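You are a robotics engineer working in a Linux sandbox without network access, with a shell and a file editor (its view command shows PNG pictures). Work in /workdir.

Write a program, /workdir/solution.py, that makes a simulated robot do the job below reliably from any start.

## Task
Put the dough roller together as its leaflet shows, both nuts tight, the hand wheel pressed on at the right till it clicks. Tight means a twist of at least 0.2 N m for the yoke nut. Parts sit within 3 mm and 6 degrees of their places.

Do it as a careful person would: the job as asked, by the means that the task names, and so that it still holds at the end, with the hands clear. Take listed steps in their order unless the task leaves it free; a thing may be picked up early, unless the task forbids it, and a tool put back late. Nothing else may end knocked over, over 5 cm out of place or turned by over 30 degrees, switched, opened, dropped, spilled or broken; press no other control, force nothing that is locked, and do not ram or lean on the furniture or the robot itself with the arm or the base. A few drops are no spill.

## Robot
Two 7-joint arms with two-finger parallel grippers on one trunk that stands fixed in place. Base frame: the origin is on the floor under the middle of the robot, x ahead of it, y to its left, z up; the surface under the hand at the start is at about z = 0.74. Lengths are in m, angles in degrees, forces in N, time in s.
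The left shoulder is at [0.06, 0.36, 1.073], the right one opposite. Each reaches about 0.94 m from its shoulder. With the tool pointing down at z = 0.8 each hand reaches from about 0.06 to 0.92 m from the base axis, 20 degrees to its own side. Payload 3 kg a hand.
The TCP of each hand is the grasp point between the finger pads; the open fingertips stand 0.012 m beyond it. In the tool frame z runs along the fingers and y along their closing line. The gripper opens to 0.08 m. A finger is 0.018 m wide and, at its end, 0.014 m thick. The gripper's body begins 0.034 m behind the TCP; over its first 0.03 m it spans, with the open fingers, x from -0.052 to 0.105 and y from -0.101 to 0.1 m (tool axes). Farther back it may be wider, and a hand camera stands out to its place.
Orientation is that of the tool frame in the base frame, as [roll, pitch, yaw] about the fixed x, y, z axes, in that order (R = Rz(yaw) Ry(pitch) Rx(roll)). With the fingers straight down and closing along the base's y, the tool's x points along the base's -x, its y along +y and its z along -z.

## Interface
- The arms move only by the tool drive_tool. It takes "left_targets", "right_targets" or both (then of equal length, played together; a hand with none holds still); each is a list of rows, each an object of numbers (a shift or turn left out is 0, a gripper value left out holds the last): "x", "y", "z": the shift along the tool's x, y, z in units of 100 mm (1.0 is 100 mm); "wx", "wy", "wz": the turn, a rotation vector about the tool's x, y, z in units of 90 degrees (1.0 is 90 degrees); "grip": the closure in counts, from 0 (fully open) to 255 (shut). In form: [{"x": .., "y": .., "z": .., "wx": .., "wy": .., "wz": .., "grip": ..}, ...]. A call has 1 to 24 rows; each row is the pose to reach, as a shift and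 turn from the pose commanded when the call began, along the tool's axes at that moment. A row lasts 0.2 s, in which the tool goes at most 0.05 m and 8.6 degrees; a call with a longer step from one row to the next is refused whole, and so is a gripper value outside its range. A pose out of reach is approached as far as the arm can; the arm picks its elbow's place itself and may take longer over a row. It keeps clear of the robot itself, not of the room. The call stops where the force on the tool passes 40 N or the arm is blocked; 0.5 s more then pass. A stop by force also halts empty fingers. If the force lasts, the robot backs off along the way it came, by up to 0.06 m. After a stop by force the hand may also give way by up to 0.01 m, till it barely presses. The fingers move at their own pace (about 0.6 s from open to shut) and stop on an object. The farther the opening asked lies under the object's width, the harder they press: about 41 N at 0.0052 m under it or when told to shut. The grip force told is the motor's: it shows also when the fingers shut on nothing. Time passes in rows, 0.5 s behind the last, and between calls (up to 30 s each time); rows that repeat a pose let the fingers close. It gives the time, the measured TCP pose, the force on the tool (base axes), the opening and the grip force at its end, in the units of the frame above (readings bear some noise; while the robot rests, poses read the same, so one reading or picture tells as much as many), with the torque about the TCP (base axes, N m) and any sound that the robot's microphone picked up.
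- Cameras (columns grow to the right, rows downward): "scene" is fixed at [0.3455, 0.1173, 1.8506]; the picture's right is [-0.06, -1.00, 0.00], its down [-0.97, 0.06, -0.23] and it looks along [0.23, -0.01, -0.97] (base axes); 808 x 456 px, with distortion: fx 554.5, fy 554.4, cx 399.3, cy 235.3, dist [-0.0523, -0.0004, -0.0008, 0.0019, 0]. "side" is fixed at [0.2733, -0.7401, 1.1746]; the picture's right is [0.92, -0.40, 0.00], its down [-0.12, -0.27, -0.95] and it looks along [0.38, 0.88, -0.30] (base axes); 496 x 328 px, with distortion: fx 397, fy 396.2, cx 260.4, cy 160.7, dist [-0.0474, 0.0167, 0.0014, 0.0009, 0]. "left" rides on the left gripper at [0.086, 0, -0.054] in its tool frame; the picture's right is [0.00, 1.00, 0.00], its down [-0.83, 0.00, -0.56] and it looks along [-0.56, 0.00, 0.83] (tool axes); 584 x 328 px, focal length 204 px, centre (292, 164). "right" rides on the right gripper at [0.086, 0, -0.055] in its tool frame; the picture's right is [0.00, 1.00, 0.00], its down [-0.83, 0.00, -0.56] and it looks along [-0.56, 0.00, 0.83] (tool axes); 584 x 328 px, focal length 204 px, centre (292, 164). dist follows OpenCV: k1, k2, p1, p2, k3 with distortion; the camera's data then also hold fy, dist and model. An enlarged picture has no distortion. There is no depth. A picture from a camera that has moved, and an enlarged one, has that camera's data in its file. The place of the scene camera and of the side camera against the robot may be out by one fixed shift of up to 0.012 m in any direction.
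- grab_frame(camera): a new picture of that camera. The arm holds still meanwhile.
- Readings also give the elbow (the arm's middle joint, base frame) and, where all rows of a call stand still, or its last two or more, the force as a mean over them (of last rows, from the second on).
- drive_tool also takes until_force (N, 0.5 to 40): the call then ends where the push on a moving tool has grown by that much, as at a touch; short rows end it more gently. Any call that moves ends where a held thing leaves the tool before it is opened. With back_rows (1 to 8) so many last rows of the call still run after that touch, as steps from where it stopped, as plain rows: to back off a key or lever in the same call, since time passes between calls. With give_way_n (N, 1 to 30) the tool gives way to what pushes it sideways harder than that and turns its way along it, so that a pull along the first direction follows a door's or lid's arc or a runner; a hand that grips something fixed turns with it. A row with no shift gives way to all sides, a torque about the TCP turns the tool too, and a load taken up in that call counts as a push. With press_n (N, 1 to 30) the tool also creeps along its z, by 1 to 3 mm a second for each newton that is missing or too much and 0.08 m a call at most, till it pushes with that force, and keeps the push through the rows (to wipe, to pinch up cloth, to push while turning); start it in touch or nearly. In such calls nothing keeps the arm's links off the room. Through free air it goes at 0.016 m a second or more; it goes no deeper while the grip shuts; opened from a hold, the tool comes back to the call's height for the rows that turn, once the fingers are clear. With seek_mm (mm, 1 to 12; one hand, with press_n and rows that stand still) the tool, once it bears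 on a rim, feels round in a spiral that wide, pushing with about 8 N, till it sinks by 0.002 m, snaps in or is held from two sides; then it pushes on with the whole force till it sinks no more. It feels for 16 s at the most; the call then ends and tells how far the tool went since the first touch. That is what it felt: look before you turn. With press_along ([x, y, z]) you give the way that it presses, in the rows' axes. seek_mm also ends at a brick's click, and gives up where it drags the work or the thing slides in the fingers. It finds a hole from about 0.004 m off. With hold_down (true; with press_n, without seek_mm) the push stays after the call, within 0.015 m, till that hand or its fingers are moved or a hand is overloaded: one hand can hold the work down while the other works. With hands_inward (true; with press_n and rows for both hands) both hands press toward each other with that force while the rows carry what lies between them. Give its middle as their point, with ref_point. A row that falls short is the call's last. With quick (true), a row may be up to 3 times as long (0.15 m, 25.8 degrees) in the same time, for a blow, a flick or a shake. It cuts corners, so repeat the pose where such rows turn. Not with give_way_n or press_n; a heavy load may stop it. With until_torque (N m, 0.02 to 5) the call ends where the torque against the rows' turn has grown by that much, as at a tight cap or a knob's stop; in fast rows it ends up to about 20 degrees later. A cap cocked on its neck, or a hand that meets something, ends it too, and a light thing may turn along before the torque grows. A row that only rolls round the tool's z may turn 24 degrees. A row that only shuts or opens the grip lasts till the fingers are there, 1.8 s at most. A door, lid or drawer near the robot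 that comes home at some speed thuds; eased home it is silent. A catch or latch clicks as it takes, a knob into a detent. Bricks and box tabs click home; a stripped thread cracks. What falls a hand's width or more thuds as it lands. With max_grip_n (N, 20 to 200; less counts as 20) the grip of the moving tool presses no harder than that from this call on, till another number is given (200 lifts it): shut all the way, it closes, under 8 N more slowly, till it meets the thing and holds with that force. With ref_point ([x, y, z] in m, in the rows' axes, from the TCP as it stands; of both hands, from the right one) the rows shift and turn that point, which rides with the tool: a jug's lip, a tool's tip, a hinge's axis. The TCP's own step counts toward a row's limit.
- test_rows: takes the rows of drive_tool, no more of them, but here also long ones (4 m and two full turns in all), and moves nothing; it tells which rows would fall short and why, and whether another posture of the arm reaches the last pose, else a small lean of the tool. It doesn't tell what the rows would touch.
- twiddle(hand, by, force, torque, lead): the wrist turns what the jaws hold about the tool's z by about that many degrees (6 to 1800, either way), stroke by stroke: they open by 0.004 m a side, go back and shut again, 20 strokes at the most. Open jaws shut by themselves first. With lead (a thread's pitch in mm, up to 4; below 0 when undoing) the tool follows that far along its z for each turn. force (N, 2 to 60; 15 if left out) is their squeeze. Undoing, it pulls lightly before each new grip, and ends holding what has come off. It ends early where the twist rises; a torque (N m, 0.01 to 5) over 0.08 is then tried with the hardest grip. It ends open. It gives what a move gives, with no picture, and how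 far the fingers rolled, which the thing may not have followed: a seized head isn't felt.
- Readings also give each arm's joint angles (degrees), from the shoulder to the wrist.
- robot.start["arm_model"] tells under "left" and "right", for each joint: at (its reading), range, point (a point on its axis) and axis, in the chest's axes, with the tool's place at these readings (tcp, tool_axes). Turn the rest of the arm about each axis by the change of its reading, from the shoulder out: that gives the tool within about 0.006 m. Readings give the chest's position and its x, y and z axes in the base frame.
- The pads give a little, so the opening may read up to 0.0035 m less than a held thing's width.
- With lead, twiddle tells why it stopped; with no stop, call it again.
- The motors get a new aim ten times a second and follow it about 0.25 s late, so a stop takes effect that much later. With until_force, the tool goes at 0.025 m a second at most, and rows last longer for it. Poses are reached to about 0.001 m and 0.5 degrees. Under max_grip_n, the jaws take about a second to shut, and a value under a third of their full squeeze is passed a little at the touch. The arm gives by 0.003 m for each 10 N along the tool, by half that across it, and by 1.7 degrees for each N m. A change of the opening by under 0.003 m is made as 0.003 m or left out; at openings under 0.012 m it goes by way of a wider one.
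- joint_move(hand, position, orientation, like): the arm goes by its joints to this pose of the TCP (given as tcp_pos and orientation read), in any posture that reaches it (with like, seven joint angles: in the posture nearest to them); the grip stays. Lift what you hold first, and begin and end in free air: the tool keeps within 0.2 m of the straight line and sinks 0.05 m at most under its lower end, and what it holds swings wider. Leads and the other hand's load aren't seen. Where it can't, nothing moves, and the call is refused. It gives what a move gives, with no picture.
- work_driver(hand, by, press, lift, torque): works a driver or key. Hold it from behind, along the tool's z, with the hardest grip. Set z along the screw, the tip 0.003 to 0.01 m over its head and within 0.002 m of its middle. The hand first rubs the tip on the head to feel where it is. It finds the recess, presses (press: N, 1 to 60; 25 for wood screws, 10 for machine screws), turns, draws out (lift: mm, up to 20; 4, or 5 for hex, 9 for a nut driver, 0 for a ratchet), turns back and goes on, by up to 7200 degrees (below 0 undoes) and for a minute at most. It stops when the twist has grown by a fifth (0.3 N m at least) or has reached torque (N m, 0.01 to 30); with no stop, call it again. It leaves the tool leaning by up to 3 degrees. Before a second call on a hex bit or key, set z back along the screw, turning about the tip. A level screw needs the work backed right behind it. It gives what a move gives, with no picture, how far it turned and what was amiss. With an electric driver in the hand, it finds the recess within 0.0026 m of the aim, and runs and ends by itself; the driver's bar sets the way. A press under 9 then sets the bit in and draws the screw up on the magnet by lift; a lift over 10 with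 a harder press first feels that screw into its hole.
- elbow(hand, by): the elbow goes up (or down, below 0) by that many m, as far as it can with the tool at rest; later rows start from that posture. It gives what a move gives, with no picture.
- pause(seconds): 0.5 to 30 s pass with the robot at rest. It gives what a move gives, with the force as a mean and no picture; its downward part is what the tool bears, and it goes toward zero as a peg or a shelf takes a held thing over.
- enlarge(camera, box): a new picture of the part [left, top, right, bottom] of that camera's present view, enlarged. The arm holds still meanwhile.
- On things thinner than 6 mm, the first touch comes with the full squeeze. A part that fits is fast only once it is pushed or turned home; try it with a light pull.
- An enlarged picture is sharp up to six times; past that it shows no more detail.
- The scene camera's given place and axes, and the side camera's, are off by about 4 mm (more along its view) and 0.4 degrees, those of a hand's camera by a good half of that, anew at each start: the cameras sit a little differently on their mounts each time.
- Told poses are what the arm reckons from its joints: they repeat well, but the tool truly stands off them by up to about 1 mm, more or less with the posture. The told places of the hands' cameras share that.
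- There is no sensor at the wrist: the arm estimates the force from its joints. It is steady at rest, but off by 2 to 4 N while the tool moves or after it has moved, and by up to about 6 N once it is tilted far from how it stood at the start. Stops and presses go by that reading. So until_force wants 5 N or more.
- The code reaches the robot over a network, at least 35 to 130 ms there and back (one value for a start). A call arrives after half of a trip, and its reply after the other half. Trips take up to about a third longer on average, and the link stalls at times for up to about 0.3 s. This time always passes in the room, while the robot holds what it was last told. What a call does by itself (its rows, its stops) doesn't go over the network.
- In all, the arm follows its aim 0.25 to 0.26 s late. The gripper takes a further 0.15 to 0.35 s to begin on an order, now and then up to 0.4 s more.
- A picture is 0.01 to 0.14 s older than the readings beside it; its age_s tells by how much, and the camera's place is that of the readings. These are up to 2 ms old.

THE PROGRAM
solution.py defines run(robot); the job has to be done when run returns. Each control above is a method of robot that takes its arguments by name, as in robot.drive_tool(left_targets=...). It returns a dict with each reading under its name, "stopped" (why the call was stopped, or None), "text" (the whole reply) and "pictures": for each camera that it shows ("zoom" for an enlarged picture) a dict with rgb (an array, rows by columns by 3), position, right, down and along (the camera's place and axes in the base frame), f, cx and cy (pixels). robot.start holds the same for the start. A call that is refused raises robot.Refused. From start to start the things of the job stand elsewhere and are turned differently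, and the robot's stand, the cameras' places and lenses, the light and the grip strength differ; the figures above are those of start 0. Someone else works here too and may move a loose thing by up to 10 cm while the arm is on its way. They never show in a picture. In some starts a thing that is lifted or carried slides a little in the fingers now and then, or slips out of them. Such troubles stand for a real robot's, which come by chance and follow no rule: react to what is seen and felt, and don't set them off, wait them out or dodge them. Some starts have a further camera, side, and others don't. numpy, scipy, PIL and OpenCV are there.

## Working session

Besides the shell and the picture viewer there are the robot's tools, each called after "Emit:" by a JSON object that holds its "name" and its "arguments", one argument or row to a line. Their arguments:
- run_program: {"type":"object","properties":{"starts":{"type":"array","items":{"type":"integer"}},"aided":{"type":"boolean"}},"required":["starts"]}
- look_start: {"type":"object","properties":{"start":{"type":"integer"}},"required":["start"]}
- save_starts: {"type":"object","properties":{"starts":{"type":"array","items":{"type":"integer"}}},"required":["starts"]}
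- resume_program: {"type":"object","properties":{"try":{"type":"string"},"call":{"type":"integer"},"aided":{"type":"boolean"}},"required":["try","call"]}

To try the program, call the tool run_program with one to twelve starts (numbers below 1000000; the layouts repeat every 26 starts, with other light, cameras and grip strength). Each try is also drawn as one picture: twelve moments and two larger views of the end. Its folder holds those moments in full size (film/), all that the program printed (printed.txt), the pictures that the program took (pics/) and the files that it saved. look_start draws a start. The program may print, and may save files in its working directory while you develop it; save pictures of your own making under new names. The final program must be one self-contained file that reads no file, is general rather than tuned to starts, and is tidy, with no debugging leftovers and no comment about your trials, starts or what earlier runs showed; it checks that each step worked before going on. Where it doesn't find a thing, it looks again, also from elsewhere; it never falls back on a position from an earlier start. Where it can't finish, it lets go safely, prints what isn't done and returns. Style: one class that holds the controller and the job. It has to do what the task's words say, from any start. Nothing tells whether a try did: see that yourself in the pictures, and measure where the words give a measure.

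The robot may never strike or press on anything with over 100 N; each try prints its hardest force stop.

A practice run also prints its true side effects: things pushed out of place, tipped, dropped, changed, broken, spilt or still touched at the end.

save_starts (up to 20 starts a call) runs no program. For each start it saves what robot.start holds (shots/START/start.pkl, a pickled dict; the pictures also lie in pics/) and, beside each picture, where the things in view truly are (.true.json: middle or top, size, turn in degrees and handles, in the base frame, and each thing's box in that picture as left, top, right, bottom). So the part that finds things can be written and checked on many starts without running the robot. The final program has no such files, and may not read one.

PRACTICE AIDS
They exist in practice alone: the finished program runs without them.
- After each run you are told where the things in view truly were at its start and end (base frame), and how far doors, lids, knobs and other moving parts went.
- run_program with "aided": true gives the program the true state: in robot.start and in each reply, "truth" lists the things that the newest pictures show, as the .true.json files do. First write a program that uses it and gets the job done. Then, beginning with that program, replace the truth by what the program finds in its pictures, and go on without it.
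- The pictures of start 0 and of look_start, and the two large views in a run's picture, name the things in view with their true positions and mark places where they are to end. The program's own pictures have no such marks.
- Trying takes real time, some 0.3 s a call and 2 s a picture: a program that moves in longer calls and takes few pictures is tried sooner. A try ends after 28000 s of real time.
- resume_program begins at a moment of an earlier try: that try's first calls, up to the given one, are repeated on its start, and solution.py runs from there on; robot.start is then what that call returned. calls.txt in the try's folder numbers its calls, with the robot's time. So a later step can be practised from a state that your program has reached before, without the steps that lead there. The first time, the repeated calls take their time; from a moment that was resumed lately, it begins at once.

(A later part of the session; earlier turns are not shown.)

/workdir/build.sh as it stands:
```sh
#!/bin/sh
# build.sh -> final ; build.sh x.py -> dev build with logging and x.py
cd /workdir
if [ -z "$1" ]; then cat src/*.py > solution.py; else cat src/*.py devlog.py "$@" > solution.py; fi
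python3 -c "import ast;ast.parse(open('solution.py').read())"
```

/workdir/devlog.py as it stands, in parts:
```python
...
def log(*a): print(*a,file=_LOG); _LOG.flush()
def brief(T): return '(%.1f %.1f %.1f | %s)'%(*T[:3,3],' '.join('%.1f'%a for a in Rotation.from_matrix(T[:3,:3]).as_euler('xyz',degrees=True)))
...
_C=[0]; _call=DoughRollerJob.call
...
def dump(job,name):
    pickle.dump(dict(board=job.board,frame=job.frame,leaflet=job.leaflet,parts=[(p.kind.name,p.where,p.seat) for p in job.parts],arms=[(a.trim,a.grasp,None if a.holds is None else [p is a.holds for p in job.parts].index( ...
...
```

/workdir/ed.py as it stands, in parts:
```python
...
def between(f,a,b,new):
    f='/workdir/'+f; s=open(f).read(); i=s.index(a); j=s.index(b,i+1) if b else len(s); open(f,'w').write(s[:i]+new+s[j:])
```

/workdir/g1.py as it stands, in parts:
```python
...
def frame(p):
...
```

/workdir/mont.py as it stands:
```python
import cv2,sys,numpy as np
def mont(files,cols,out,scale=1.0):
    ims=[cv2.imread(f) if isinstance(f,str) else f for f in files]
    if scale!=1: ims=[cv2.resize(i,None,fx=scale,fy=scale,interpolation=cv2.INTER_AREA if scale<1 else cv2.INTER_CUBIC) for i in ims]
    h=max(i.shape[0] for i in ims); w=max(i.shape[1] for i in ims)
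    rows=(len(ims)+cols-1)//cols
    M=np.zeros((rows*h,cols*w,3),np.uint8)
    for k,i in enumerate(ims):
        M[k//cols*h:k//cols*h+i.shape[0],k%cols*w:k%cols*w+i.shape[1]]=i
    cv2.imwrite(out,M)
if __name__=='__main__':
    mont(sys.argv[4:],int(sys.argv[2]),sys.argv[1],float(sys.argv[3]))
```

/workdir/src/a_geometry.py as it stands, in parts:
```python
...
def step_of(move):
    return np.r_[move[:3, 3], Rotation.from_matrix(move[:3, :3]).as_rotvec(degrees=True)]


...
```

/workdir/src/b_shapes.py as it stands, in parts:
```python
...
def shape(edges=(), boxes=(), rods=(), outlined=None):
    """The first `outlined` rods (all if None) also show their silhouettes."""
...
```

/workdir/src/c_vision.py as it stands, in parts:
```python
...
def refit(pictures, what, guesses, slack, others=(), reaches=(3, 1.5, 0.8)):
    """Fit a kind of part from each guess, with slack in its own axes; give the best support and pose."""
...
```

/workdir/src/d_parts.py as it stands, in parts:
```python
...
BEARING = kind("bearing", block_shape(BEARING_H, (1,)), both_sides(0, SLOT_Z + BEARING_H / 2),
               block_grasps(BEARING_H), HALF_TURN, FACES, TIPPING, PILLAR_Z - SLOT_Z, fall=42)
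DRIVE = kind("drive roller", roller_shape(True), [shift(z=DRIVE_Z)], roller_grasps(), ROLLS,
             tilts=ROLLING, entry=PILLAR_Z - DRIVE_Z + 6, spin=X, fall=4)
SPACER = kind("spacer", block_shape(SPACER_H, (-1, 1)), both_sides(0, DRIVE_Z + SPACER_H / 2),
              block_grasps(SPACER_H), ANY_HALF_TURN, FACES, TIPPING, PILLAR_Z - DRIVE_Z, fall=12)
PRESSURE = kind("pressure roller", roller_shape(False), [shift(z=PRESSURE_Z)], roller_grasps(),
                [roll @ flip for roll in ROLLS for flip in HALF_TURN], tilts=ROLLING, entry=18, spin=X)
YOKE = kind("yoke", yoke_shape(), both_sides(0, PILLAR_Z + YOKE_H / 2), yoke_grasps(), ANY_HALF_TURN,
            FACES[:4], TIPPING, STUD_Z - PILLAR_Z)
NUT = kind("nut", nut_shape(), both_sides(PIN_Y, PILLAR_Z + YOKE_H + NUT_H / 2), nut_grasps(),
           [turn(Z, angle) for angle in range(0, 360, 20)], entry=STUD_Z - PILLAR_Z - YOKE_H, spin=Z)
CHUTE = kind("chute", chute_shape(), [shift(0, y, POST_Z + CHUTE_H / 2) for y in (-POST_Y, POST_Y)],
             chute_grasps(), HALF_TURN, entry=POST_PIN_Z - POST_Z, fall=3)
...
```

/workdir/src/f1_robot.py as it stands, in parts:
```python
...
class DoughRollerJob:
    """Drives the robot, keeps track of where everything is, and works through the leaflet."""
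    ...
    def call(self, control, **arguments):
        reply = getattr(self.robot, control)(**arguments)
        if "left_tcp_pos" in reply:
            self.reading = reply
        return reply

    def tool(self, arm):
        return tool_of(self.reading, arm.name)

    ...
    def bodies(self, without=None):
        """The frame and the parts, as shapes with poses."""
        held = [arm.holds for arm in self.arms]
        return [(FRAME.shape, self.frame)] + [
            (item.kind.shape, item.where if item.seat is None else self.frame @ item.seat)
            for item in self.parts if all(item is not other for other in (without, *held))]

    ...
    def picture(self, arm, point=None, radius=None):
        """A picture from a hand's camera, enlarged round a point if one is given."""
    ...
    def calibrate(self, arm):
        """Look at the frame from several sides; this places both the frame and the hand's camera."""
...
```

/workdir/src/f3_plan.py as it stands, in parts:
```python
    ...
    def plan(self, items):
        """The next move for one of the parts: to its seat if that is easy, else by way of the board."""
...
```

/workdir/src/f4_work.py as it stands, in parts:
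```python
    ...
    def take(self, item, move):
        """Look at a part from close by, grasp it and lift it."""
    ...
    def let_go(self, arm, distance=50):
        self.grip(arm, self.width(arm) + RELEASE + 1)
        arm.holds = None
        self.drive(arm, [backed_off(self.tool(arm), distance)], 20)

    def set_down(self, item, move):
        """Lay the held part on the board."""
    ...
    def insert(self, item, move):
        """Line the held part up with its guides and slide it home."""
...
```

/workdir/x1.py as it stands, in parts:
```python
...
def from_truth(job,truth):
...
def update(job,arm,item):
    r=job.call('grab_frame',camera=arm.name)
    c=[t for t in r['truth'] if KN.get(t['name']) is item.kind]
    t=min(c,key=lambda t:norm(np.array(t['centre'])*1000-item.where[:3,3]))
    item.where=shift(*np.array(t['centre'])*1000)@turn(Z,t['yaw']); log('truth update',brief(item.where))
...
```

```bash
cd /workdir; cat src/f*.py
```

```text
# -------------------------------------------------------------------------------------- the job

HOVER, RELEASE = 70, 5
OFFSETS = np.array([(0, 0), (0, 0)] + [(radius * np.cos(angle), radius * np.sin(angle)) for radius in (0.8, 1.6)
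                                       for angle in np.radians((0, 180, 90, 270))])


class DoughRollerJob:
    """Drives the robot, keeps track of where everything is, and works through the leaflet."""

    def __init__(self, robot):
        self.robot = robot
        self.reading = robot.start
        self.arms = [arm_of(robot.start, name) for name in ("left", "right")]
        self.board = self.frame = self.leaflet = None
        self.parts = []

    # -- readings and motion

    def call(self, control, **arguments):
        reply = getattr(self.robot, control)(**arguments)
        if "left_tcp_pos" in reply:
            self.reading = reply
        return reply

    def tool(self, arm):
        return tool_of(self.reading, arm.name)

    def width(self, arm):
        return self.reading[arm.name + "_width"] * 1000

    def force(self, arm):
        return np.array(self.reading[arm.name + "_wrist_force"])

    def drive(self, arm, poses, stride=45, **options):
        """Move the tool through poses; False if it was stopped.

        Rows count from the commanded pose, which is tracked here. The joints stick a little, so
        small misses correct that reckoning only in part.
        """
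        steps = in_steps(arm.aim, poses, stride)
        while steps:
            batch, steps = steps[:20], steps[20:]
            reply = self.call("drive_tool", **{arm.name + "_targets": rows_for(arm.aim, batch)}, **options)
            if reply["stopped"]:
                arm.aim = self.tool(arm)
                return False
            miss = step_of(inv(batch[-1]) @ self.tool(arm))
            arm.aim = batch[-1] @ motion(miss * np.clip(max(norm(miss[:3]), 2 * norm(miss[3:])) - 0.8, 0.25, 1))
            steps = in_steps(arm.aim, steps, 49, 8.5)
        return True

    def feel(self, arm, goal, stride=4, force=9):
        """Move straight to a pose, but only till the tool touches something; give the mm left."""
        self.drive(arm, [goal], stride, until_force=force)
        return gap(self.tool(arm), goal)[0]

    def grip(self, arm, opening):
        counts = int(np.clip(round(255 * (1 - opening / 80)), 0, 255))
        self.call("drive_tool", **{arm.name + "_targets": [{"grip": counts}]})

    def in_reach(self, arm, poses):
        rows = rows_for(arm.aim, thinned(poses, 24))
        return "fall short" not in self.call("test_rows", **{arm.name + "_targets": rows})["text"]

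    def bodies(self, without=None):
        """The frame and the parts, as shapes with poses."""
        held = [arm.holds for arm in self.arms]
        return [(FRAME.shape, self.frame)] + [
            (item.kind.shape, item.where if item.seat is None else self.frame @ item.seat)
            for item in self.parts if all(item is not other for other in (without, *held))]

    def ground(self, without=None):
        fixed = [(BOARD.shape, self.board), self.leaflet]
        return height_map(self.board[:3, 3], self.board[2, 3] - BOARD_SIZE[2], fixed + self.bodies(without))

    def carried(self, arm):
        """Points on the hand and on what it holds, in the tool frame."""
        points = hand_points(self.width(arm))
        if arm.holds:
            points = np.vstack([points, apply(inv(arm.grasp), skin([arm.holds.kind.shape.bounds], 6.5))])
        return points

    def make_way(self, arm):
        """Send the other arm home."""
        for other in self.arms:
            if other is not arm and gap(self.tool(other), other.home)[0] > 30:
                self.drive(other, route(other, self.tool(other), other.home, self.ground(), self.carried(other)))

    def travel(self, arm, goal):
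        """Take the tool over everything to a pose in free air; False if it cannot get there."""
        self.make_way(arm)
        way = route(arm, self.tool(arm), goal, self.ground(), self.carried(arm))
        if not self.in_reach(arm, way):
            return False
        return self.drive(arm, way) and gap(self.tool(arm), goal)[0] < 8

    # -- pictures

    def picture(self, arm, point=None, radius=None):
        """A picture from a hand's camera, enlarged round a point if one is given."""
        tool = self.tool(arm)
        if point is None:
            data = self.call("grab_frame", camera=arm.name)["pictures"][arm.name]
        else:
            pixel, depth = project(Record(view=tool @ arm.mount @ arm.trim, f=arm.f, centre=arm.size / 2), point)
            half = np.minimum(max(arm.f * radius / depth, arm.size[0] / 12), arm.size / 2)
            pixel = np.clip(pixel, half, arm.size - half)
            box = [int(value) for value in np.round([*(pixel - half), *(pixel + half)])]
            data = self.call("enlarge", camera=arm.name, box=box)["pictures"]["zoom"]
        return picture_of(data, arm.trim, [(finger_shape(self.width(arm)), tool), (HOUSING, tool)])

    def viewpoints(self, arm, point, distance):
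        """Go to one pose after another from which the camera sees a point, each from a new side."""
        attitudes = np.array([turn(Z, yaw) @ turn(Y, lean) @ DOWN for yaw in range(0, 360, 15) for lean in (-12, 0, 14)])
        cameras = attitudes @ arm.mount
        tools = np.array([pose(point - camera[:3, 2] * distance - camera[:3, 3]) for camera in cameras]) @ attitudes
        ground, points = self.ground(), self.carried(arm)
        costs = strain(arm, tools) + [0 if headroom(ground, apply(tool, points))[-1] > 15 else np.inf for tool in tools]
        while np.isfinite(costs.min()):
            index = costs.argmin()
            likeness = np.exp(-(norm(cameras[:, :3, 2] - cameras[index, :3, 2], axis=1) / 0.5) ** 2)
            costs = np.where(likeness > 0.85, np.inf, costs + 8 * likeness)
            if self.travel(arm, tools[index]):
                yield

    def calibrate(self, arm):
        """Look at the frame from several sides; this places both the frame and the hand's camera."""
        middle = apply(self.frame, (0, 0, 65))
        pictures = [self.picture(arm, middle, 135) for _ in islice(self.viewpoints(arm, middle, 290), 4)]
        if len(pictures) < 2:
            return
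        told = pictures[0].view
        frame = fit(pictures, FRAME.shape, self.frame, [4, 4, 0, 0, 0, 3], self.bodies()[1:],
                    (7, 4, 2, 1, 0.8), camera_slack=np.array([3, 3, 5, 0.3, 0.3, 0.3]))
        if support(pictures, FRAME.shape, frame) > 0.4:
            arm.trim = arm.trim @ inv(told) @ pictures[0].view
            self.frame = frame

    # -- planning

    def pick_costs(self, what, where, ground):
        """For each arm the cost of each grasp on a part lying so, and the openings to come with."""
        grasps = what.grasps
        tools = where @ grasps.tools
        strains = np.array([strain(arm, tools) for arm in self.arms])
        costs, openings = np.full(len(tools), np.inf), np.zeros(len(tools))
        for index in np.flatnonzero(np.isfinite(strains).any(0)):
            width = grasps.widths[index]
            for room, penalty in ((16, 0), (10, 0.5), (6, 1.5)):
                if costs[index] > penalty:
                    cost = penalty + crowding(ground, hand_way(tools[index], width, room))[0]
                    costs[index], openings[index] = min((costs[index], openings[index]), (cost, width + room))
        return strains + costs + grasps.costs, openings

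    def placings(self, what, targets, costs, ground):
        """The ways to bring a part to a target, the easiest first; `costs` are by arm and grasp.

        A target holds poses of the part that differ only in place and heading, with their costs.
        """
        grasps = what.grasps
        table = [np.empty((0, 5))]
        for number, target in enumerate(targets):
            tools = target.poses[0] @ grasps.tools
            lowest = (tools[:, 2, :3] @ HAND_CORNERS.T).min(1) + tools[:, 2, 3]
            suited = (lowest > self.board[2, 3] + 1) & (grasps.fits | (target.seat is None))
            for side, arm in enumerate(self.arms):
                usable = np.flatnonzero(np.isfinite(costs[side]) & suited)
                total = (target.costs[:, None] + costs[side, usable]
                         + strain(arm, target.poses[:, None] @ grasps.tools[usable]))
                spots, columns = np.nonzero(np.isfinite(total))
                table.append(np.c_[total[spots, columns], np.tile((number, side), (len(spots), 1)), spots, usable[columns]])
        table = np.vstack(table)

        def surcharge(row):
            number, side, spot, index = table[row, 1:].astype(int)
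            target, grasp, width = targets[number], grasps.tools[index], grasps.widths[index]
            cost, lift = crowding(ground, hand_way(target.poses[spot] @ grasp, width, RELEASE),
                                  0 if target.seat is None else what.fall)
            if np.isfinite(cost) and touches(what.shape, apply(grasp, hand_points(width + 4)), 1.0):
                cost = np.inf
            return cost, Record(arm=self.arms[side], index=index, grasp=grasp, width=width, lift=lift,
                                goal=target.poses[spot], target=target, seat=target.seat)

        for cost, _, move in ranked(table[:, 0], surcharge):
            move.cost = cost
            yield move

    def moves(self, what, where, targets, ground):
        """The ways to take a part from where it lies to a target, the easiest first."""
        costs, openings = self.pick_costs(what, where, ground)
        for move in self.placings(what, targets, costs, ground):
            move.opening = openings[move.index]
            yield move

    def seat_targets(self, what):
        taken = [item.seat[:3, 3] for item in self.parts if item.kind is what and item.seat is not None]
        return [Record(poses=np.array([self.frame @ seat @ alike]), costs=np.zeros(1), seat=seat @ alike)
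                for seat in what.seats if all(norm(seat[:3, 3] - place) > 10 for place in taken)
                for alike in what.alike]

    def board_targets(self, what, where, ground):
        """Free spots on the board where a part would lie better than it does."""
        level = self.board[2, 3]
        spots = apply(self.board, [(x, y, 0) for x in range(-340, 341, 40) for y in range(-135, 136, 30)])
        disc = np.vstack([arc((0, 0, 0), 2, share, spacing=0.1)[:, :3] for share in np.linspace(0.1, 1, 10)])
        spots = [spot for spot in spots if headroom(ground, spot + disc * what.shape.radius)[-1] > -2]
        room = [-np.mean(np.minimum(headroom(ground, spot + disc * 110)[-1] + 30, 0)) / 50 for spot in spots]
        places = np.array([pose(spot) @ turn(Z, yaw) for spot in spots for yaw in range(0, 360, 30)]).reshape(-1, 4, 4)
        finishes = list(islice(self.placings(what, self.seat_targets(what), np.tile(what.grasps.costs, (2, 1)), ground), 150))
        finishes = {(move.arm.name, move.index): move for move in reversed(finishes)}.values()
        targets = []
        for rest in what.rests if len(spots) else ():
            stage = misturn(what, rest)
            if stage > max(0, misturn(what, where) - 45):
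                continue
            lying = places @ resting(what.shape, rest, (0, 0), 0)
            onward = np.min([np.full(len(places), 15 + stage / 6 + norm(places[:, :3, 3] - self.frame[:3, 3], axis=1) / 200),
                             *(move.cost + strain(move.arm, lying @ move.grasp) for move in finishes)], axis=0)
            for tilt, cost in what.tilts:
                targets.append(Record(poses=places @ resting(what.shape, tilt @ rest, (0, 0), 0), seat=None, rest=rest,
                                      costs=onward + np.repeat(room, 12) + cost))
        return targets

    def workable(self, move, where):
        """Ask the robot whether the arm really gets to a part lying there and on to its goal."""
        arm = move.arm
        self.make_way(arm)
        pick, place = where @ move.grasp, shift(z=move.lift) @ move.goal @ move.grasp
        ground, points = self.ground(), hand_points(move.opening)
        there = route(arm, arm.aim, backed_off(pick, HOVER), ground, points)
        onward = route(arm, pick, shift(z=50) @ place, ground, points)
        return self.in_reach(arm, [*thinned(there, 10), pick, *thinned(onward, 12), place])

    def direct_moves(self, items):
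        """Moves that bring one of the parts straight to a seat, the easiest first."""
        options = []
        for item in items:
            moves = self.moves(item.kind, item.where, self.seat_targets(item.kind), self.ground(item))
            options += [(item, move) for move in islice(varied(moves), 6)]
        return sorted(options, key=lambda option: option[1].cost)

    def relay_moves(self, item):
        """Moves that lay a part down elsewhere or another way up, the most promising first."""
        what, ground = item.kind, self.ground(item)
        seats = self.seat_targets(what)
        options = []
        for move in islice(varied(self.moves(what, item.where, self.board_targets(what, item.where, ground), ground)), 8):
            move.lying = settled(what, move.goal, self.board[2, 3])
            onward = next(self.moves(what, move.lying, seats, ground), None)
            move.cost += onward.cost / 2 if onward else 20
            options.append((item, move))
        return sorted(options, key=lambda option: option[1].cost)

    def plan(self, items):
        """The next move for one of the parts: to its seat if that is easy, else by way of the board."""
        direct = self.direct_moves(items)
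        easy = [option for option in direct if option[1].cost < 12]
        relays = (option for item in items for option in self.relay_moves(item))
        for item, move in chain(easy, relays, direct[len(easy):]):
            if self.workable(move, item.where):
                return item, move
        return None, None

    # -- handling

    def locate(self, arm, item):
        """Measure a part that lies in front of the camera; False if it is not there."""
        what, others = item.kind, self.bodies(item)
        picture = self.picture(arm, item.where[:3, 3], what.shape.radius + 15)
        turned = [pose(item.where[:3, 3], (turn(Z, angle) @ item.where)[:3, :3]) for angle in (0, -8, 8)]
        guesses = [item.where, *scan(picture, what.shape, turned, 10, 0.7, 2)]
        slack = np.r_[3 - 2.7 * abs(item.where[2, :3]), 0.3 + 4 * abs(item.where[2, :3])]
        score, where = refit([picture], what, guesses, slack, others)
        if score > 0.35:
            item.where = where
        return score > 0.35

    def take(self, item, move):
        """Look at a part from close by, grasp it and lift it."""
        arm = move.arm
        self.grip(arm, min(80, move.width + 30))
        if not self.travel(arm, backed_off(item.where @ move.grasp, HOVER)) or not self.locate(arm, item):
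            return False
        self.grip(arm, move.opening)
        tool = item.where @ move.grasp
        self.drive(arm, [backed_off(tool, HOVER - 20)])
        if self.feel(arm, tool, 5) > 3:
            self.drive(arm, [backed_off(self.tool(arm), HOVER)])
            return False
        self.grip(arm, 0)
        if abs(self.width(arm) - move.width + 0.8) > 2:
            self.grip(arm, move.opening)
            self.drive(arm, [backed_off(self.tool(arm), HOVER)])
            return False
        arm.holds, arm.grasp = item, inv(item.where) @ self.tool(arm)
        arm.grasp[:3, 3] += arm.grasp[:3, 1] * (arm.grasp[:3, 1] @ (move.grasp - arm.grasp)[:3, 3])
        self.drive(arm, [shift(z=30) @ self.tool(arm)], 15)
        return True

    def let_go(self, arm, distance=50):
        self.grip(arm, self.width(arm) + RELEASE + 1)
        arm.holds = None
        self.drive(arm, [backed_off(self.tool(arm), distance)], 20)

    def set_down(self, item, move):
        """Lay the held part on the board."""
        arm = move.arm
        if not self.travel(arm, shift(z=20) @ move.goal @ arm.grasp):
            return False
        self.feel(arm, shift(z=-1) @ move.goal @ arm.grasp, 2, 7)
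        self.let_go(arm, HOVER)
        item.where = move.lying
        return self.locate(arm, item)

    def sight(self, arm, seat):
        """Measure the held part and the frame in the same pictures."""
        what = arm.holds.kind
        held = self.tool(arm) @ inv(arm.grasp)
        close = self.picture(arm, held[:3, 3] - Z * 8, what.shape.radius + 18)
        wide = self.picture(arm)
        score, held = refit([close], what, [held], [0.7, 0.7, 0.7, 1.5, 1.5, 1.5], self.bodies())
        others = [*self.bodies()[1:], (what.shape, held)]
        firm, frame = refit([close, wide], FRAME, [self.frame], [1.5, 1.5, 0.7, 0.1, 0.1, 0.7], others)
        arm.grasp, self.frame = inv(held) @ self.tool(arm), frame
        return score > 0.3 and firm > 0.3

    def insert(self, item, move):
        """Line the held part up with its guides and slide it home."""
        arm, what = move.arm, item.kind
        way = X if what is WHEEL else Z

        def tool_at(distance, offset=(0, 0, 0)):
            return self.frame @ pose(way * distance + offset) @ move.seat @ arm.grasp

        if not self.travel(arm, tool_at(what.entry + 8)):
            return False
        across = np.array([Y, np.cross(way, Y)])
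        for offset in OFFSETS @ across:
            if not self.sight(arm, move.seat):
                return False
            self.drive(arm, [tool_at(what.entry + 3, offset)])
            depth = move.lift if move.lift else -1.0
            left = self.feel(arm, tool_at(max(depth, what.entry - 7), offset), 2)
            if left < 3 and depth < what.entry - 7:
                left = self.feel(arm, tool_at(depth, offset), 3)
            if left < 3 or what in (NUT, WHEEL):
                return True
            self.drive(arm, [pose(self.frame[:3, :3] @ way * 8) @ self.tool(arm)])
        return False
```

```bash
cd /workdir; cat devlog.py x1.py off.py t2.py ed.py; ls runs shots shots/0
```

```text
import pickle, time, traceback
np.set_printoptions(precision=2,suppress=True,linewidth=220)
_LOG=open('log.txt','w'); _N=[0]; _J=[None]
def log(*a): print(*a,file=_LOG); _LOG.flush()
def brief(T): return '(%.1f %.1f %.1f | %s)'%(*T[:3,3],' '.join('%.1f'%a for a in Rotation.from_matrix(T[:3,:3]).as_euler('xyz',degrees=True)))
def draw(pic,items,others=()):
    im=pic.rgb[...,::-1].copy()
    for k,(body,where) in enumerate(items):
        _,px,_,_=edge_pixels(pic,body,where,[*others,*pic.fingers])
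        for u,v in px:
            if 0<=u<im.shape[1]-1 and 0<=v<im.shape[0]-1: im[int(round(v)),int(round(u))]=[(0,255,0),(255,255,0),(255,0,255)][k%3]
    return im
_refit=refit; QUIET=[0]
def refit(pictures,what,guesses,slack,others=(),*a,**k):
    s,w=_refit(pictures,what,guesses,slack,others,*a,**k)
    if not QUIET[0]:
        _N[0]+=1
        log('    fit%03d %s %.2f %s d'%(_N[0],what.name,s,brief(w)),step_of(inv(guesses[0])@w),'n%d'%len(guesses))
        cv2.imwrite('fit%03d.jpg'%_N[0],draw(pictures[0],[(what.shape,w)],others),[cv2.IMWRITE_JPEG_QUALITY,93])
        names={id(k.shape):k.name for k in [FRAME,*STEPS]}
        pickle.dump(dict(pics=[dict(png=cv2.imencode('.jpg',p.rgb,[cv2.IMWRITE_JPEG_QUALITY,97])[1],view=p.view,f=p.f,centre=p.centre,fingers=p.fingers) for p in pictures],what=what.name,guesses=guesses,slack=slack,others=[(names.get(id(b)),T) for b,T in others],where=w,score=s),open('fit%03d.pkl'%_N[0],'wb'))
    return s,w
def _short(x):
    if isinstance(x,np.ndarray): return brief(x) if x.shape==(4,4) else str(x)
    if isinstance(x,Record):
        if hasattr(x,'goal'): return '<move %s cost %.1f lift %.1f open %.0f grasp %s seat %s>'%(x.arm.name,x.cost,x.lift,x.opening,brief(x.grasp),brief(x.goal) if x.seat is None else 'S'+brief(x.seat))
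        if hasattr(x,'kind'): return '<%s %s>'%(x.kind.name,brief(x.where))
        return getattr(x,'name','rec')
    if isinstance(x,(list,tuple)): return '['+', '.join(map(_short,x[:3]))+(' ..%d'%len(x) if len(x)>3 else '')+']'
    return '%.2f'%x if isinstance(x,float) else str(x)
_D=[0]
def _trace(name,entry=True):
    f=getattr(DoughRollerJob,name,None)
    if f is None: return
    def g(self,*a,**k):
        _J[0]=self
        if entry: log(' '*_D[0]+'> %s #%d t%.0f'%(name,_C[0],self.reading['time']),*map(_short,a))
        _D[0]+=1; t=time.process_time()
        try: r=f(self,*a,**k)
        finally: _D[0]-=1
        if entry or r is not True: log(' '*_D[0]+'< %s'%name,_short(r),'cpu %.1f'%(time.process_time()-t),*([] if entry else map(_short,a)))
        return r
    setattr(DoughRollerJob,name,g)
_C=[0]; _call=DoughRollerJob.call
def _logged(self,control,**k):
    _C[0]+=1; r=_call(self,control,**k)
    extra=[l for l in r['text'].split('\n') if l and not l.startswith(('left_','right_','chest','time','left joints','right joints','every row'))] if control not in('enlarge','grab_frame') else []
    h=k.get('hand') or ('left' if 'left_targets' in k else 'right')
    if extra or r.get('stopped'): log('      !',_C[0],control,h,r.get('stopped'),' / '.join(extra)[:420])
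    if control in('drive_tool','twiddle','pause') and (len(k)>1 or control!='drive_tool' or 'grip' in k[h+'_targets'][0]):
        log('      .',_C[0],control,{a:b for a,b in k.items() if 'targets' not in a},brief(tool_of(r,h)),'F',r[h+'_wrist_force'],'T',r[h+'_torque'],'w %.1f'%(r[h+'_width']*1000))
    return r
DoughRollerJob.call=_logged
for _n in 'survey calibrate plan take insert sight let_go screw press check search relay set_down refind_frame reseat'.split(): _trace(_n)
for _n in 'travel locate'.split(): _trace(_n,False)
_feel=DoughRollerJob.feel
def _f(self,arm,goal,*a,**k):
    r=_feel(self,arm,goal,*a,**k); log('      feel left %.1f'%r,self.frame[:3,:3].T@(goal-self.tool(arm))[:3,3]); return r
DoughRollerJob.feel=_f
def dump(job,name):
    pickle.dump(dict(board=job.board,frame=job.frame,leaflet=job.leaflet,parts=[(p.kind.name,p.where,p.seat) for p in job.parts],arms=[(a.trim,a.grasp,None if a.holds is None else [p is a.holds for p in job.parts].index(True)) for a in job.arms],call=_C[0]),open(name,'wb'))
def load(job,path):
    d=pickle.load(open(path,'rb')); K={k.name:k for k in STEPS}
    job.board,job.frame,job.leaflet=d['board'],d['frame'],d['leaflet']; job.parts=[Record(kind=K[n],where=w,seat=s) for n,w,s in d['parts']]
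    for a,(t,g,h) in zip(job.arms,d['arms']): a.trim,a.grasp,a.holds=t,g,None if h is None else job.parts[h]
    _C[0]=d['call']
KN={'roller frame':FRAME,'bronze bearing':BEARING,'drive roller':DRIVE,'blue spacer':SPACER,'pressure roller':PRESSURE,'roller yoke':YOKE,'yoke nut':NUT,'dough chute':CHUTE,'hand wheel':WHEEL}
def from_truth(job,truth):
    seen={(t['name'],tuple(t['centre'])):t for t in truth}
    for t in seen.values():
        if t['name'] not in KN: continue
        k=KN[t['name']]; c=np.array(t['centre'])*1000; W=shift(*c)@turn(Z,t['yaw'])
        if k is FRAME: job.frame=shift(z=-66)@W; continue
        if k is DRIVE: W=W@turn(Z,-90)@shift(-9); job.board=W@shift(275,-120,-20)
        if k is PRESSURE: W=W@turn(Z,-90)
        if k is WHEEL: W=W@turn(Z,90)@shift(-10)
        job.parts.append(part(k,W))
    job.leaflet=(shape(boxes=[[(-290,178+24*k,-12),(290,400,21+33*k)] for k in range(8)]),job.board)
def update(job,arm,item):
    r=job.call('grab_frame',camera=arm.name)
    c=[t for t in r['truth'] if KN.get(t['name']) is item.kind]
    t=min(c,key=lambda t:norm(np.array(t['centre'])*1000-item.where[:3,3]))
    item.where=shift(*np.array(t['centre'])*1000)@turn(Z,t['yaw']); log('truth update',brief(item.where))
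def run(robot):
    job=DoughRollerJob(robot)
    from_truth(job,robot.start['truth']); log(len(job.parts))
    for arm in job.arms: job.calibrate(arm); log(step_of(arm.trim),brief(job.frame))
    for what in [BEARING,DRIVE,SPACER,PRESSURE,YOKE,NUT]:
        for _ in what.seats:
            dump(job,'state%03d.pkl'%_C[0])
            for k in range(2):
                move,item=job.plan([p for p in job.parts if p.kind is what and p.seat is None])
                if not move: return
                if job.take(item,move): break
                update(job,move.arm,item)
            else: return
            if not job.insert(item,move): return
            if what is NUT: dump(job,'state%03d.pkl'%_C[0]); job.picture(move.arm,job.tool(move.arm)[:3,3],30); return
            job.let_go(move.arm); item.seat=move.seat
            pic=job.picture(move.arm,(job.frame@item.seat)[:3,3],what.shape.radius+20)
            refit([pic],what,[job.frame@item.seat],[1.5,1.5,1.5,2,2,2],job.bodies(item))
import glob,pickle,time,json,sys,os
for _f in sorted(glob.glob('/workdir/src/[a-e]*_*.py')): exec(compile(open(_f).read(),_f,'exec'))
exec(compile(''.join(open(f).read() for f in sorted(glob.glob('/workdir/src/f*.py'))),'job','exec'))
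os.makedirs('/workdir/tmp',exist_ok=True); _cwd=os.getcwd(); os.chdir('/workdir/tmp')
exec(open('/workdir/devlog.py').read()); os.chdir(_cwd); QUIET[0]=1
sys.path.insert(0,'/workdir')
from mont import mont
KN={'roller frame':FRAME,'bronze bearing':BEARING,'drive roller':DRIVE,'blue spacer':SPACER,'pressure roller':PRESSURE,'roller yoke':YOKE,'yoke nut':NUT,'dough chute':CHUTE,'hand wheel':WHEEL}
K={k.name:k for k in [FRAME,*STEPS]}
def job_for(s,state=None):
    job=DoughRollerJob(Record(start=pickle.load(open(f'/workdir/shots/{s}/start.pkl','rb'))))
    job.in_reach=lambda *a:True
    if state: load(job,state)
    return job
def fitrec(path):
    d=pickle.load(open(path,'rb')); pics=[]
    for p in d['pics']:
        rgb=cv2.imdecode(p['png'],1); pics.append(Record(rgb=rgb,view=p['view'],f=p['f'],centre=p['centre'],fingers=p['fingers'],slopes=slopes(rgb)))
    return Record(pics=pics,what=K[d['what']],guesses=d['guesses'],slack=d['slack'],others=[(K[n].shape,T) for n,T in d['others'] if n],where=d['where'],score=d['score'])
short=_short
from off import *
def truth_job(s):
    job=job_for(s); seen={}
    for f in glob.glob(f'shots/{s}/pics/*.true.json'):
        for t in json.load(open(f))['things']: seen[(t['name'],tuple(t['centre']))]=t
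    leaf=None
    for t in seen.values():
        c=np.array(t['centre'])*1000; W=shift(*c)@turn(Z,t['yaw'])
        if 'leaflet' in t['name']: leaf=W@shift(0,-96.5,-133)
        if t['name'] not in KN: continue
        k=KN[t['name']]
        if k is FRAME: job.frame=shift(z=-66)@W; continue
        if k is DRIVE: W=W@turn(Z,-90)@shift(-9); job.board=W@shift(275,-120,-20)
        if k is PRESSURE: W=W@turn(Z,-90)
        if k is WHEEL: W=W@turn(Z,90)@shift(-10)
        if k in(BEARING,SPACER) and t['tilt']>5:
            h=(t['foot_top_z'][1]-t['foot_top_z'][0])*1000
            W=W@(turn(Z,90) if h>29 else SAME)@turn(X if h>29 else Y,t['tilt'])
        job.parts.append(part(k,W))
    if leaf is None: leaf=job.board@shift(-60 if s==0 else 0,195,-12)
    job.leaflet=(shape(boxes=[[(-212,24*k,0),(212,200,33+33*k)] for k in range(8)]),leaf)
    job.make_way=lambda a:None
    return job
if __name__=='__main__':
  for s in map(int,sys.argv[1:]):
    job=truth_job(s); t=time.time(); out=[]
    for what in STEPS:
        for _ in what.seats:
            for k in range(4):
                items=[p for p in job.parts if p.kind is what and p.seat is None]
                item,move=job.plan(items)
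                if move is None:
                    out.append('FAIL '+' '.join(map(short,items)))
                    if items: items[0].seat=job.seat_targets(what)[0].seat
                    break
                if move.seat is None: out.append('relay(%s %s %.0f m%.0f)'%(what.name[:5],move.arm.name[0],move.cost,misturn(what,item.where))); item.where=move.lying
                else: out.append('%s:%s%.0f'%(what.name[:3],move.arm.name[0],move.cost)); item.seat=move.seat; break
    print(s,'%.0fs'%(time.time()-t),' '.join(out),flush=True)
def sub(f,a,b):
    f='/workdir/'+f; s=open(f).read(); assert s.count(a)==1,(f,s.count(a),a); open(f,'w').write(s.replace(a,b,1))
def between(f,a,b,new):
    f='/workdir/'+f; s=open(f).read(); i=s.index(a); j=s.index(b,i+1) if b else len(s); open(f,'w').write(s[:i]+new+s[j:])
runs:
002_start0
003_start0
004_start0
005_start0
006_start1
006_start12
006_start4
006_start7
007_start2
008_start2
009_start2
010_start2

shots:
0
1
10
11
12
2
3
4
5
6
7
8
9

shots/0:
pics
start.pkl
```

View /workdir/start0/pics/000_scene.png

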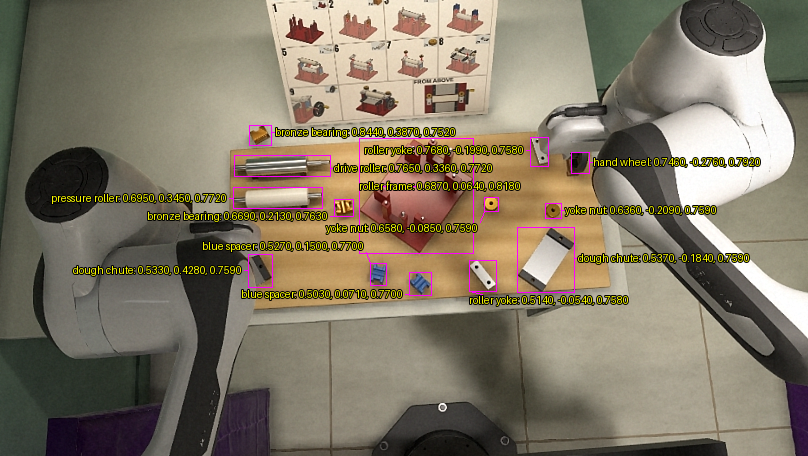

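```bash
cd /workdir; ls runs/010_start2 | head -80; tail -60 runs/010_start2/log.txt | cut -c1-260; cat show.py mont.py
```

```text
calls.txt
film
film.png
fit001.jpg
fit001.pkl
fit002.jpg
fit002.pkl
fit003.jpg
fit003.pkl
fit004.jpg
fit004.pkl
fit005.jpg
fit005.pkl
fit006.jpg
fit006.pkl
fit007.jpg
fit007.pkl
fit008.jpg
fit008.pkl
fit009.jpg
fit009.pkl
fit010.jpg
fit010.pkl
fit011.jpg
fit011.pkl
fit012.jpg
fit012.pkl
fit013.jpg
fit013.pkl
fit014.jpg
fit014.pkl
fit015.jpg
fit015.pkl
fit016.jpg
fit016.pkl
fit017.jpg
fit017.pkl
log.txt
pics
printed.txt
solution.py
state030.pkl
state051.pkl
state072.pkl
state091.pkl
state123.pkl
      . 80 drive_tool {} (663.7 345.2 774.2 | 173.6 -10.2 91.0) F [1.1, 0.8, 2.1] T [0.13, 0.09, 0.17] w 35.5
< take True cpu 0.1
> insert #81 t118 <drive roller (664.6 344.9 771.8 | -0.0 0.1 -90.1)> <move left cost 1.0 lift 0.0 open 46 grasp (0.3 -0.2 2.0 | 173.9 -9.9 -178.9) seat S(0.0 0.0 66.7 | 0.0 0.0 0.0)>
 < travel True cpu 0.1 left (530.3 70.0 879.0 | 173.5 -10.1 177.8)
 > sight #83 t121 left (0.0 0.0 66.7 | 0.0 0.0 0.0)
    fit010 drive roller 0.70 (530.4 70.3 875.5 | 0.1 -0.5 -3.4) d [-0.56  0.73 -0.43 -0.   -0.57 -0.27] n1
    fit011 frame 0.74 (530.3 70.4 753.4 | 0.0 0.0 -3.3) d [-0.32  0.06  1.38 -0.01  0.05  0.03] n1
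 < sight True cpu 0.1
      . 87 drive_tool {'until_force': 9} (530.7 69.5 865.3 | 173.6 -10.8 178.0) F [0.1, 1.0, -1.7] T [-0.24, 0.02, 0.02] w 35.5
      feel left 0.6 [-0.09 -0.17  0.55]
      . 88 drive_tool {'until_force': 9} (531.6 69.0 823.2 | 173.6 -10.3 178.0) F [2.0, 1.1, 1.0] T [0.02, -0.14, 0.15] w 35.5
      feel left 1.7 [-1.04  0.31 -1.25]
< insert True cpu 0.2
> let_go #88 t127 left
      . 89 drive_tool {} (531.3 69.0 822.2 | 173.3 -10.6 178.0) F [1.9, 0.9, 0.5] T [0.12, 0.16, 0.21] w 41.6
< let_go None cpu 0.0
    fit012 drive roller 0.59 (530.0 71.0 818.4 | 0.0 0.4 -3.2) d [-0.39  0.57 -1.68 -0.    0.36  0.06] n1
> plan #91 t130 [<spacer (523.0 403.0 770.0 | 0.0 0.0 -27.0)>, <spacer (396.0 13.0 770.0 | 0.0 0.0 -137.0)>]
< plan [<move left cost 0.4 lift 0.0 open 40 grasp (0.0 1.2 18.2 | 180.0 7.5 90.0) seat S(75.0 0.0 85.0 | 0.0 0.0 0.0)>, <spacer (523.0 403.0 770.0 | 0.0 0.0 -27.0)>] cpu 0.6
> take #91 t130 <spacer (523.0 403.0 770.0 | 0.0 0.0 -27.0)> <move left cost 0.4 lift 0.0 open 40 grasp (0.0 1.2 18.2 | 180.0 7.5 90.0) seat S(75.0 0.0 85.0 | 0.0 0.0 0.0)>
      . 92 drive_tool {} (530.5 63.3 871.0 | 173.0 -10.9 178.1) F [0.2, 0.6, 2.4] T [-0.03, 0.08, 0.02] w 54.6
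 < travel True cpu 0.0 left (523.5 404.0 858.2 | 180.0 7.5 63.0)
    fit013 spacer 0.71 (522.2 403.9 770.0 | 0.1 -0.0 -27.4) d [-1.13  0.42  0.03  0.08 -0.01 -0.35] n3
 < locate True cpu 0.1 left <spacer (522.2 403.9 770.0 | 0.1 -0.0 -27.4)>
      . 96 drive_tool {} (522.5 404.4 857.7 | 180.0 7.6 63.2) F [-0.5, 1.6, 1.9] T [-0.08, -0.09, 0.02] w 39.5
      . 98 drive_tool {'until_force': 9} (523.2 405.2 788.6 | -179.9 7.3 62.8) F [0.3, -0.7, 1.0] T [0.11, 0.12, 0.12] w 39.5
      feel left 0.7 [-0.48 -0.32 -0.35]
      . 99 drive_tool {} (523.3 405.2 788.6 | -179.9 7.3 62.8) F [0.4, -0.6, 0.8] T [0.08, 0.13, 0.08] w 0.0
      . 100 drive_tool {} (523.3 405.2 788.6 | -179.9 7.3 62.8) F [0.5, -0.6, 1.0] T [0.09, 0.12, 0.1] w 39.9
< take False cpu 0.1
truth update (438.0 411.0 770.0 | 0.0 0.0 -29.0)
> plan #102 t143 [<spacer (438.0 411.0 770.0 | 0.0 0.0 -29.0)>, <spacer (396.0 13.0 770.0 | 0.0 0.0 -137.0)>]
< plan [<move left cost 0.6 lift 0.0 open 40 grasp (0.0 2.3 18.0 | -180.0 -15.0 -90.0) seat S(-75.0 0.0 85.0 | 0.0 0.0 180.0)>, <spacer (438.0 411.0 770.0 | 0.0 0.0 -29.0)>] cpu 0.6
> take #102 t143 <spacer (438.0 411.0 770.0 | 0.0 0.0 -29.0)> <move left cost 0.6 lift 0.0 open 40 grasp (0.0 2.3 18.0 | -180.0 -15.0 -90.0) seat S(-75.0 0.0 85.0 | 0.0 0.0 180.0)>
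      . 103 drive_tool {} (523.7 405.3 858.7 | -179.9 7.3 62.8) F [1.5, 0.8, 1.2] T [0.07, 0.23, 0.07] w 54.0
 < travel True cpu 0.1 left (439.1 413.0 858.0 | -180.0 -15.0 -119.0)
    fit014 spacer 0.68 (437.2 411.7 770.1 | -0.1 -0.1 -29.0) d [-1.02  0.18  0.1  -0.06 -0.1   0.02] n3
 < locate True cpu 0.1 left <spacer (437.2 411.7 770.1 | -0.1 -0.1 -29.0)>
      . 108 drive_tool {} (439.0 412.8 858.4 | 180.0 -14.9 -119.1) F [1.5, 0.3, 2.0] T [-0.02, 0.13, -0.04] w 39.9
      . 110 drive_tool {'until_force': 9} (438.6 413.7 787.9 | 180.0 -14.9 -119.1) F [0.2, -0.1, 0.2] T [0.05, 0.08, 0.1] w 39.9
      feel left 0.3 [-0.29  0.01  0.19]
      . 111 drive_tool {} (438.6 413.8 787.9 | 180.0 -14.9 -119.1) F [0.2, -0.2, 0.2] T [0.05, 0.09, 0.08] w 23.7
< take True cpu 0.2
> insert #112 t158 <spacer (437.2 411.7 770.1 | -0.1 -0.1 -29.0)> <move left cost 0.6 lift 0.0 open 40 grasp (0.0 2.3 18.0 | -180.0 -15.0 -90.0) seat S(-75.0 0.0 85.0 | 0.0 0.0 180.0)>
 < travel True cpu 0.1 left (455.4 72.1 908.1 | 179.9 -14.9 86.6)
 > sight #115 t164 left (-75.0 0.0 85.0 | 0.0 0.0 180.0)
    fit015 spacer 0.62 (455.9 74.4 890.4 | -0.1 0.1 176.3) d [-0.15 -0.69  0.21 -0.16  0.23 -0.37] n1
    fit016 frame 0.71 (530.4 70.2 753.2 | 0.1 0.1 -3.4) d [ 0.12 -0.23 -0.23  0.04  0.04 -0.06] n1
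 < sight True cpu 0.1
      . 119 drive_tool {'until_force': 9} (455.4 71.1 892.4 | 180.0 -14.8 87.2) F [0.5, 2.5, 0.2] T [-0.19, 0.19, 0.09] w 23.7
      feel left 0.4 [0.06 0.1  0.35]
      . 120 drive_tool {'until_force': 9} (455.2 71.1 855.0 | 180.0 -14.8 87.1) F [0.4, -0.4, 1.2] T [0.13, -0.15, 0.12] w 23.7
      feel left 0.3 [ 0.22  0.16 -0.15]
< insert True cpu 0.2
> let_go #120 t169 left
      . 121 drive_tool {} (455.3 71.1 854.9 | -179.6 -15.1 87.0) F [0.2, 0.1, 1.5] T [-0.02, 0.07, 0.1] w 29.6
< let_go None cpu 0.0
    fit017 spacer 0.74 (456.0 74.5 838.2 | -0.2 0.1 176.9) d [-0.34 -0.06 -0.01 -0.16  0.14  0.29] n1
> plan #123 t172 [<spacer (396.0 13.0 770.0 | 0.0 0.0 -137.0)>]
< plan [None, None] cpu 0.3
import json,glob,sys,pickle
for s in sys.argv[1:]:
    th={}
    for f in glob.glob(f'shots/{s}/pics/*.true.json'):
        for t in json.load(open(f))['things']:
            th[(t['name'],tuple(t['centre']))]=t
    st=pickle.load(open(f'shots/{s}/start.pkl','rb'))
    print('START',s,list(st['pictures']),st['left_tcp_pos'],st['right_tcp_pos'],st['chest position'],st['chest axes'][0], st['pictures']['scene']['position'])
    for k in sorted(th):
        t=th[k]; print('  ',t['name'],t['centre'],t['size'],t['yaw'],t['tilt'],t['foot_top_z'],{a:b for a,b in t.items() if a not in('name','centre','size','yaw','tilt','foot_top_z','box')})
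import cv2,sys,numpy as np
def mont(files,cols,out,scale=1.0):
    ims=[cv2.imread(f) if isinstance(f,str) else f for f in files]
    if scale!=1: ims=[cv2.resize(i,None,fx=scale,fy=scale,interpolation=cv2.INTER_AREA if scale<1 else cv2.INTER_CUBIC) for i in ims]
    h=max(i.shape[0] for i in ims); w=max(i.shape[1] for i in ims)
    rows=(len(ims)+cols-1)//cols
    M=np.zeros((rows*h,cols*w,3),np.uint8)
    for k,i in enumerate(ims):
        M[k//cols*h:k//cols*h+i.shape[0],k%cols*w:k%cols*w+i.shape[1]]=i
    cv2.imwrite(out,M)
if __name__=='__main__':
    mont(sys.argv[4:],int(sys.argv[2]),sys.argv[1],float(sys.argv[3]))
```

```bash
cd /workdir; python3 - <<'E'
from ed import *
between('x1.py','def run(robot):',None,'''def screw(job,arm):
    for k in range(6):
        r=job.call('twiddle',hand=arm.name,by=1800,lead=1.0,torque=0.3); arm.aim=job.tool(arm)
        log(r['text'][:900] if k==0 else '')
        cv2.imwrite('nut%d_%d.jpg'%(_C[0],k),job.picture(arm,job.tool(arm)[:3,3],40).rgb[...,::-1])
        if r['stopped'] or 'twist' in r['text']: break
def run(robot):
    job=DoughRollerJob(robot)
    from_truth(job,robot.start['truth']); log(len(job.parts))
    for arm in job.arms: job.calibrate(arm); log(step_of(arm.trim),brief(job.frame))
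    for what in [BEARING,DRIVE,SPACER,PRESSURE,YOKE,NUT,CHUTE]:
        for _ in what.seats:
            dump(job,'state%03d.pkl'%_C[0])
            for k in range(5):
                item,move=job.plan([p for p in job.parts if p.kind is what and p.seat is None])
                if not move: return
                if not job.take(item,move): update(job,move.arm,item); continue
                if move.seat is not None: break
                job.set_down(item,move)
            else: return
            if not job.insert(item,move): return
            if what is NUT: dump(job,'state%03d.pkl'%_C[0]); screw(job,move.arm)
            job.let_go(move.arm); item.seat=move.seat
            pic=job.picture(move.arm,(job.frame@item.seat)[:3,3],what.shape.radius+20)
            refit([pic],what,[job.frame@item.seat],[1.5,1.5,1.5,2,2,2],job.bodies(item))
    dump(job,'state%03d.pkl'%_C[0])
''')
E
./build.sh x1.py; timeout 500 python3 t2.py 2
```

```text
2 84s bea:l4 bea:l4 dri:l0 spa:l0 spa:l7 pre:l0 yok:l0 yok:l1 nut:l0 nut:l0 chu:r0 chu:l0 relay(hand  r 36 m0) relay(hand  r 36 m0) relay(hand  r 36 m0) relay(hand  r 36 m0)
```

Emit:
{"name": "run_program", "arguments": {
  "starts": [2],
  "aided": true
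}}

```text
start 2: the program ran to its end; ended at 779 s after 310 calls; force stops 0; side effects: none; picture: runs/011_start2/film.png
truly, at the start (base frame, m): roller frame middle [0.531, 0.069, 0.818], turned -3.0 degrees; drive roller middle [0.665, 0.336, 0.772], turned 0.0 degrees; pressure roller middle [0.595, 0.345, 0.772], turned 0.0 degrees; bronze bearing middle [0.616, 0.196, 0.763], turned 28.0 degrees; blue spacer middle [0.523, 0.403, 0.77], turned -27.0 degrees; roller yoke middle [0.553, -0.271, 0.758], turned 132.0 degrees; dough chute middle [0.413, 0.24, 0.759], turned 85.0 degrees; bronze bearing middle [0.415, 0.439, 0.763], turned 0.0 degrees; blue spacer middle [0.396, 0.013, 0.77], turned -137.0 degrees; roller yoke middle [0.47, -0.262, 0.758], turned -44.0 degrees; dough chute middle [0.389, -0.202, 0.759], turned -92.0 degrees; yoke nut middle [0.518, -0.091, 0.759], turned 103.0 degrees; yoke nut middle [0.493, -0.18, 0.759], turned 111.0 degrees; hand wheel middle [0.646, -0.276, 0.792], turned 180.0 degrees; dough roller board middle [0.545, 0.07, 0.755], turned -90.0 degrees; roast peanut dish middle [0.852, -0.109, 1.389], turned -90.0 degrees
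truly, at the end (base frame, m): roller frame middle [0.531, 0.069, 0.818], turned -3.0 degrees; drive roller middle [0.54, 0.069, 0.818], turned -93.0 degrees; pressure roller middle [0.529, 0.069, 0.855], turned 87.0 degrees; bronze bearing middle [0.605, 0.065, 0.808], turned -3.0 degrees; blue spacer middle [0.606, 0.065, 0.837], turned -3.0 degrees; roller yoke middle [0.456, 0.073, 0.869], turned -3.0 degrees; dough chute middle [0.528, 0.021, 0.837], turned 177.0 degrees; bronze bearing middle [0.456, 0.074, 0.808], turned 177.0 degrees; blue spacer middle [0.456, 0.073, 0.837], turned -3.0 degrees; roller yoke middle [0.606, 0.065, 0.869], turned 176.0 degrees; dough chute middle [0.534, 0.117, 0.837], turned -3.0 degrees; yoke nut middle [0.457, 0.092, 0.882], turned 55.0 degrees; yoke nut middle [0.607, 0.084, 0.882], turned 9.0 degrees; hand wheel middle [0.646, -0.276, 0.792], turned 180.0 degrees; dough roller board middle [0.545, 0.07, 0.755], turned -90.0 degrees; dough roller leaflet middle [0.863, 0.035, 0.873], turned -88.0 degrees
```

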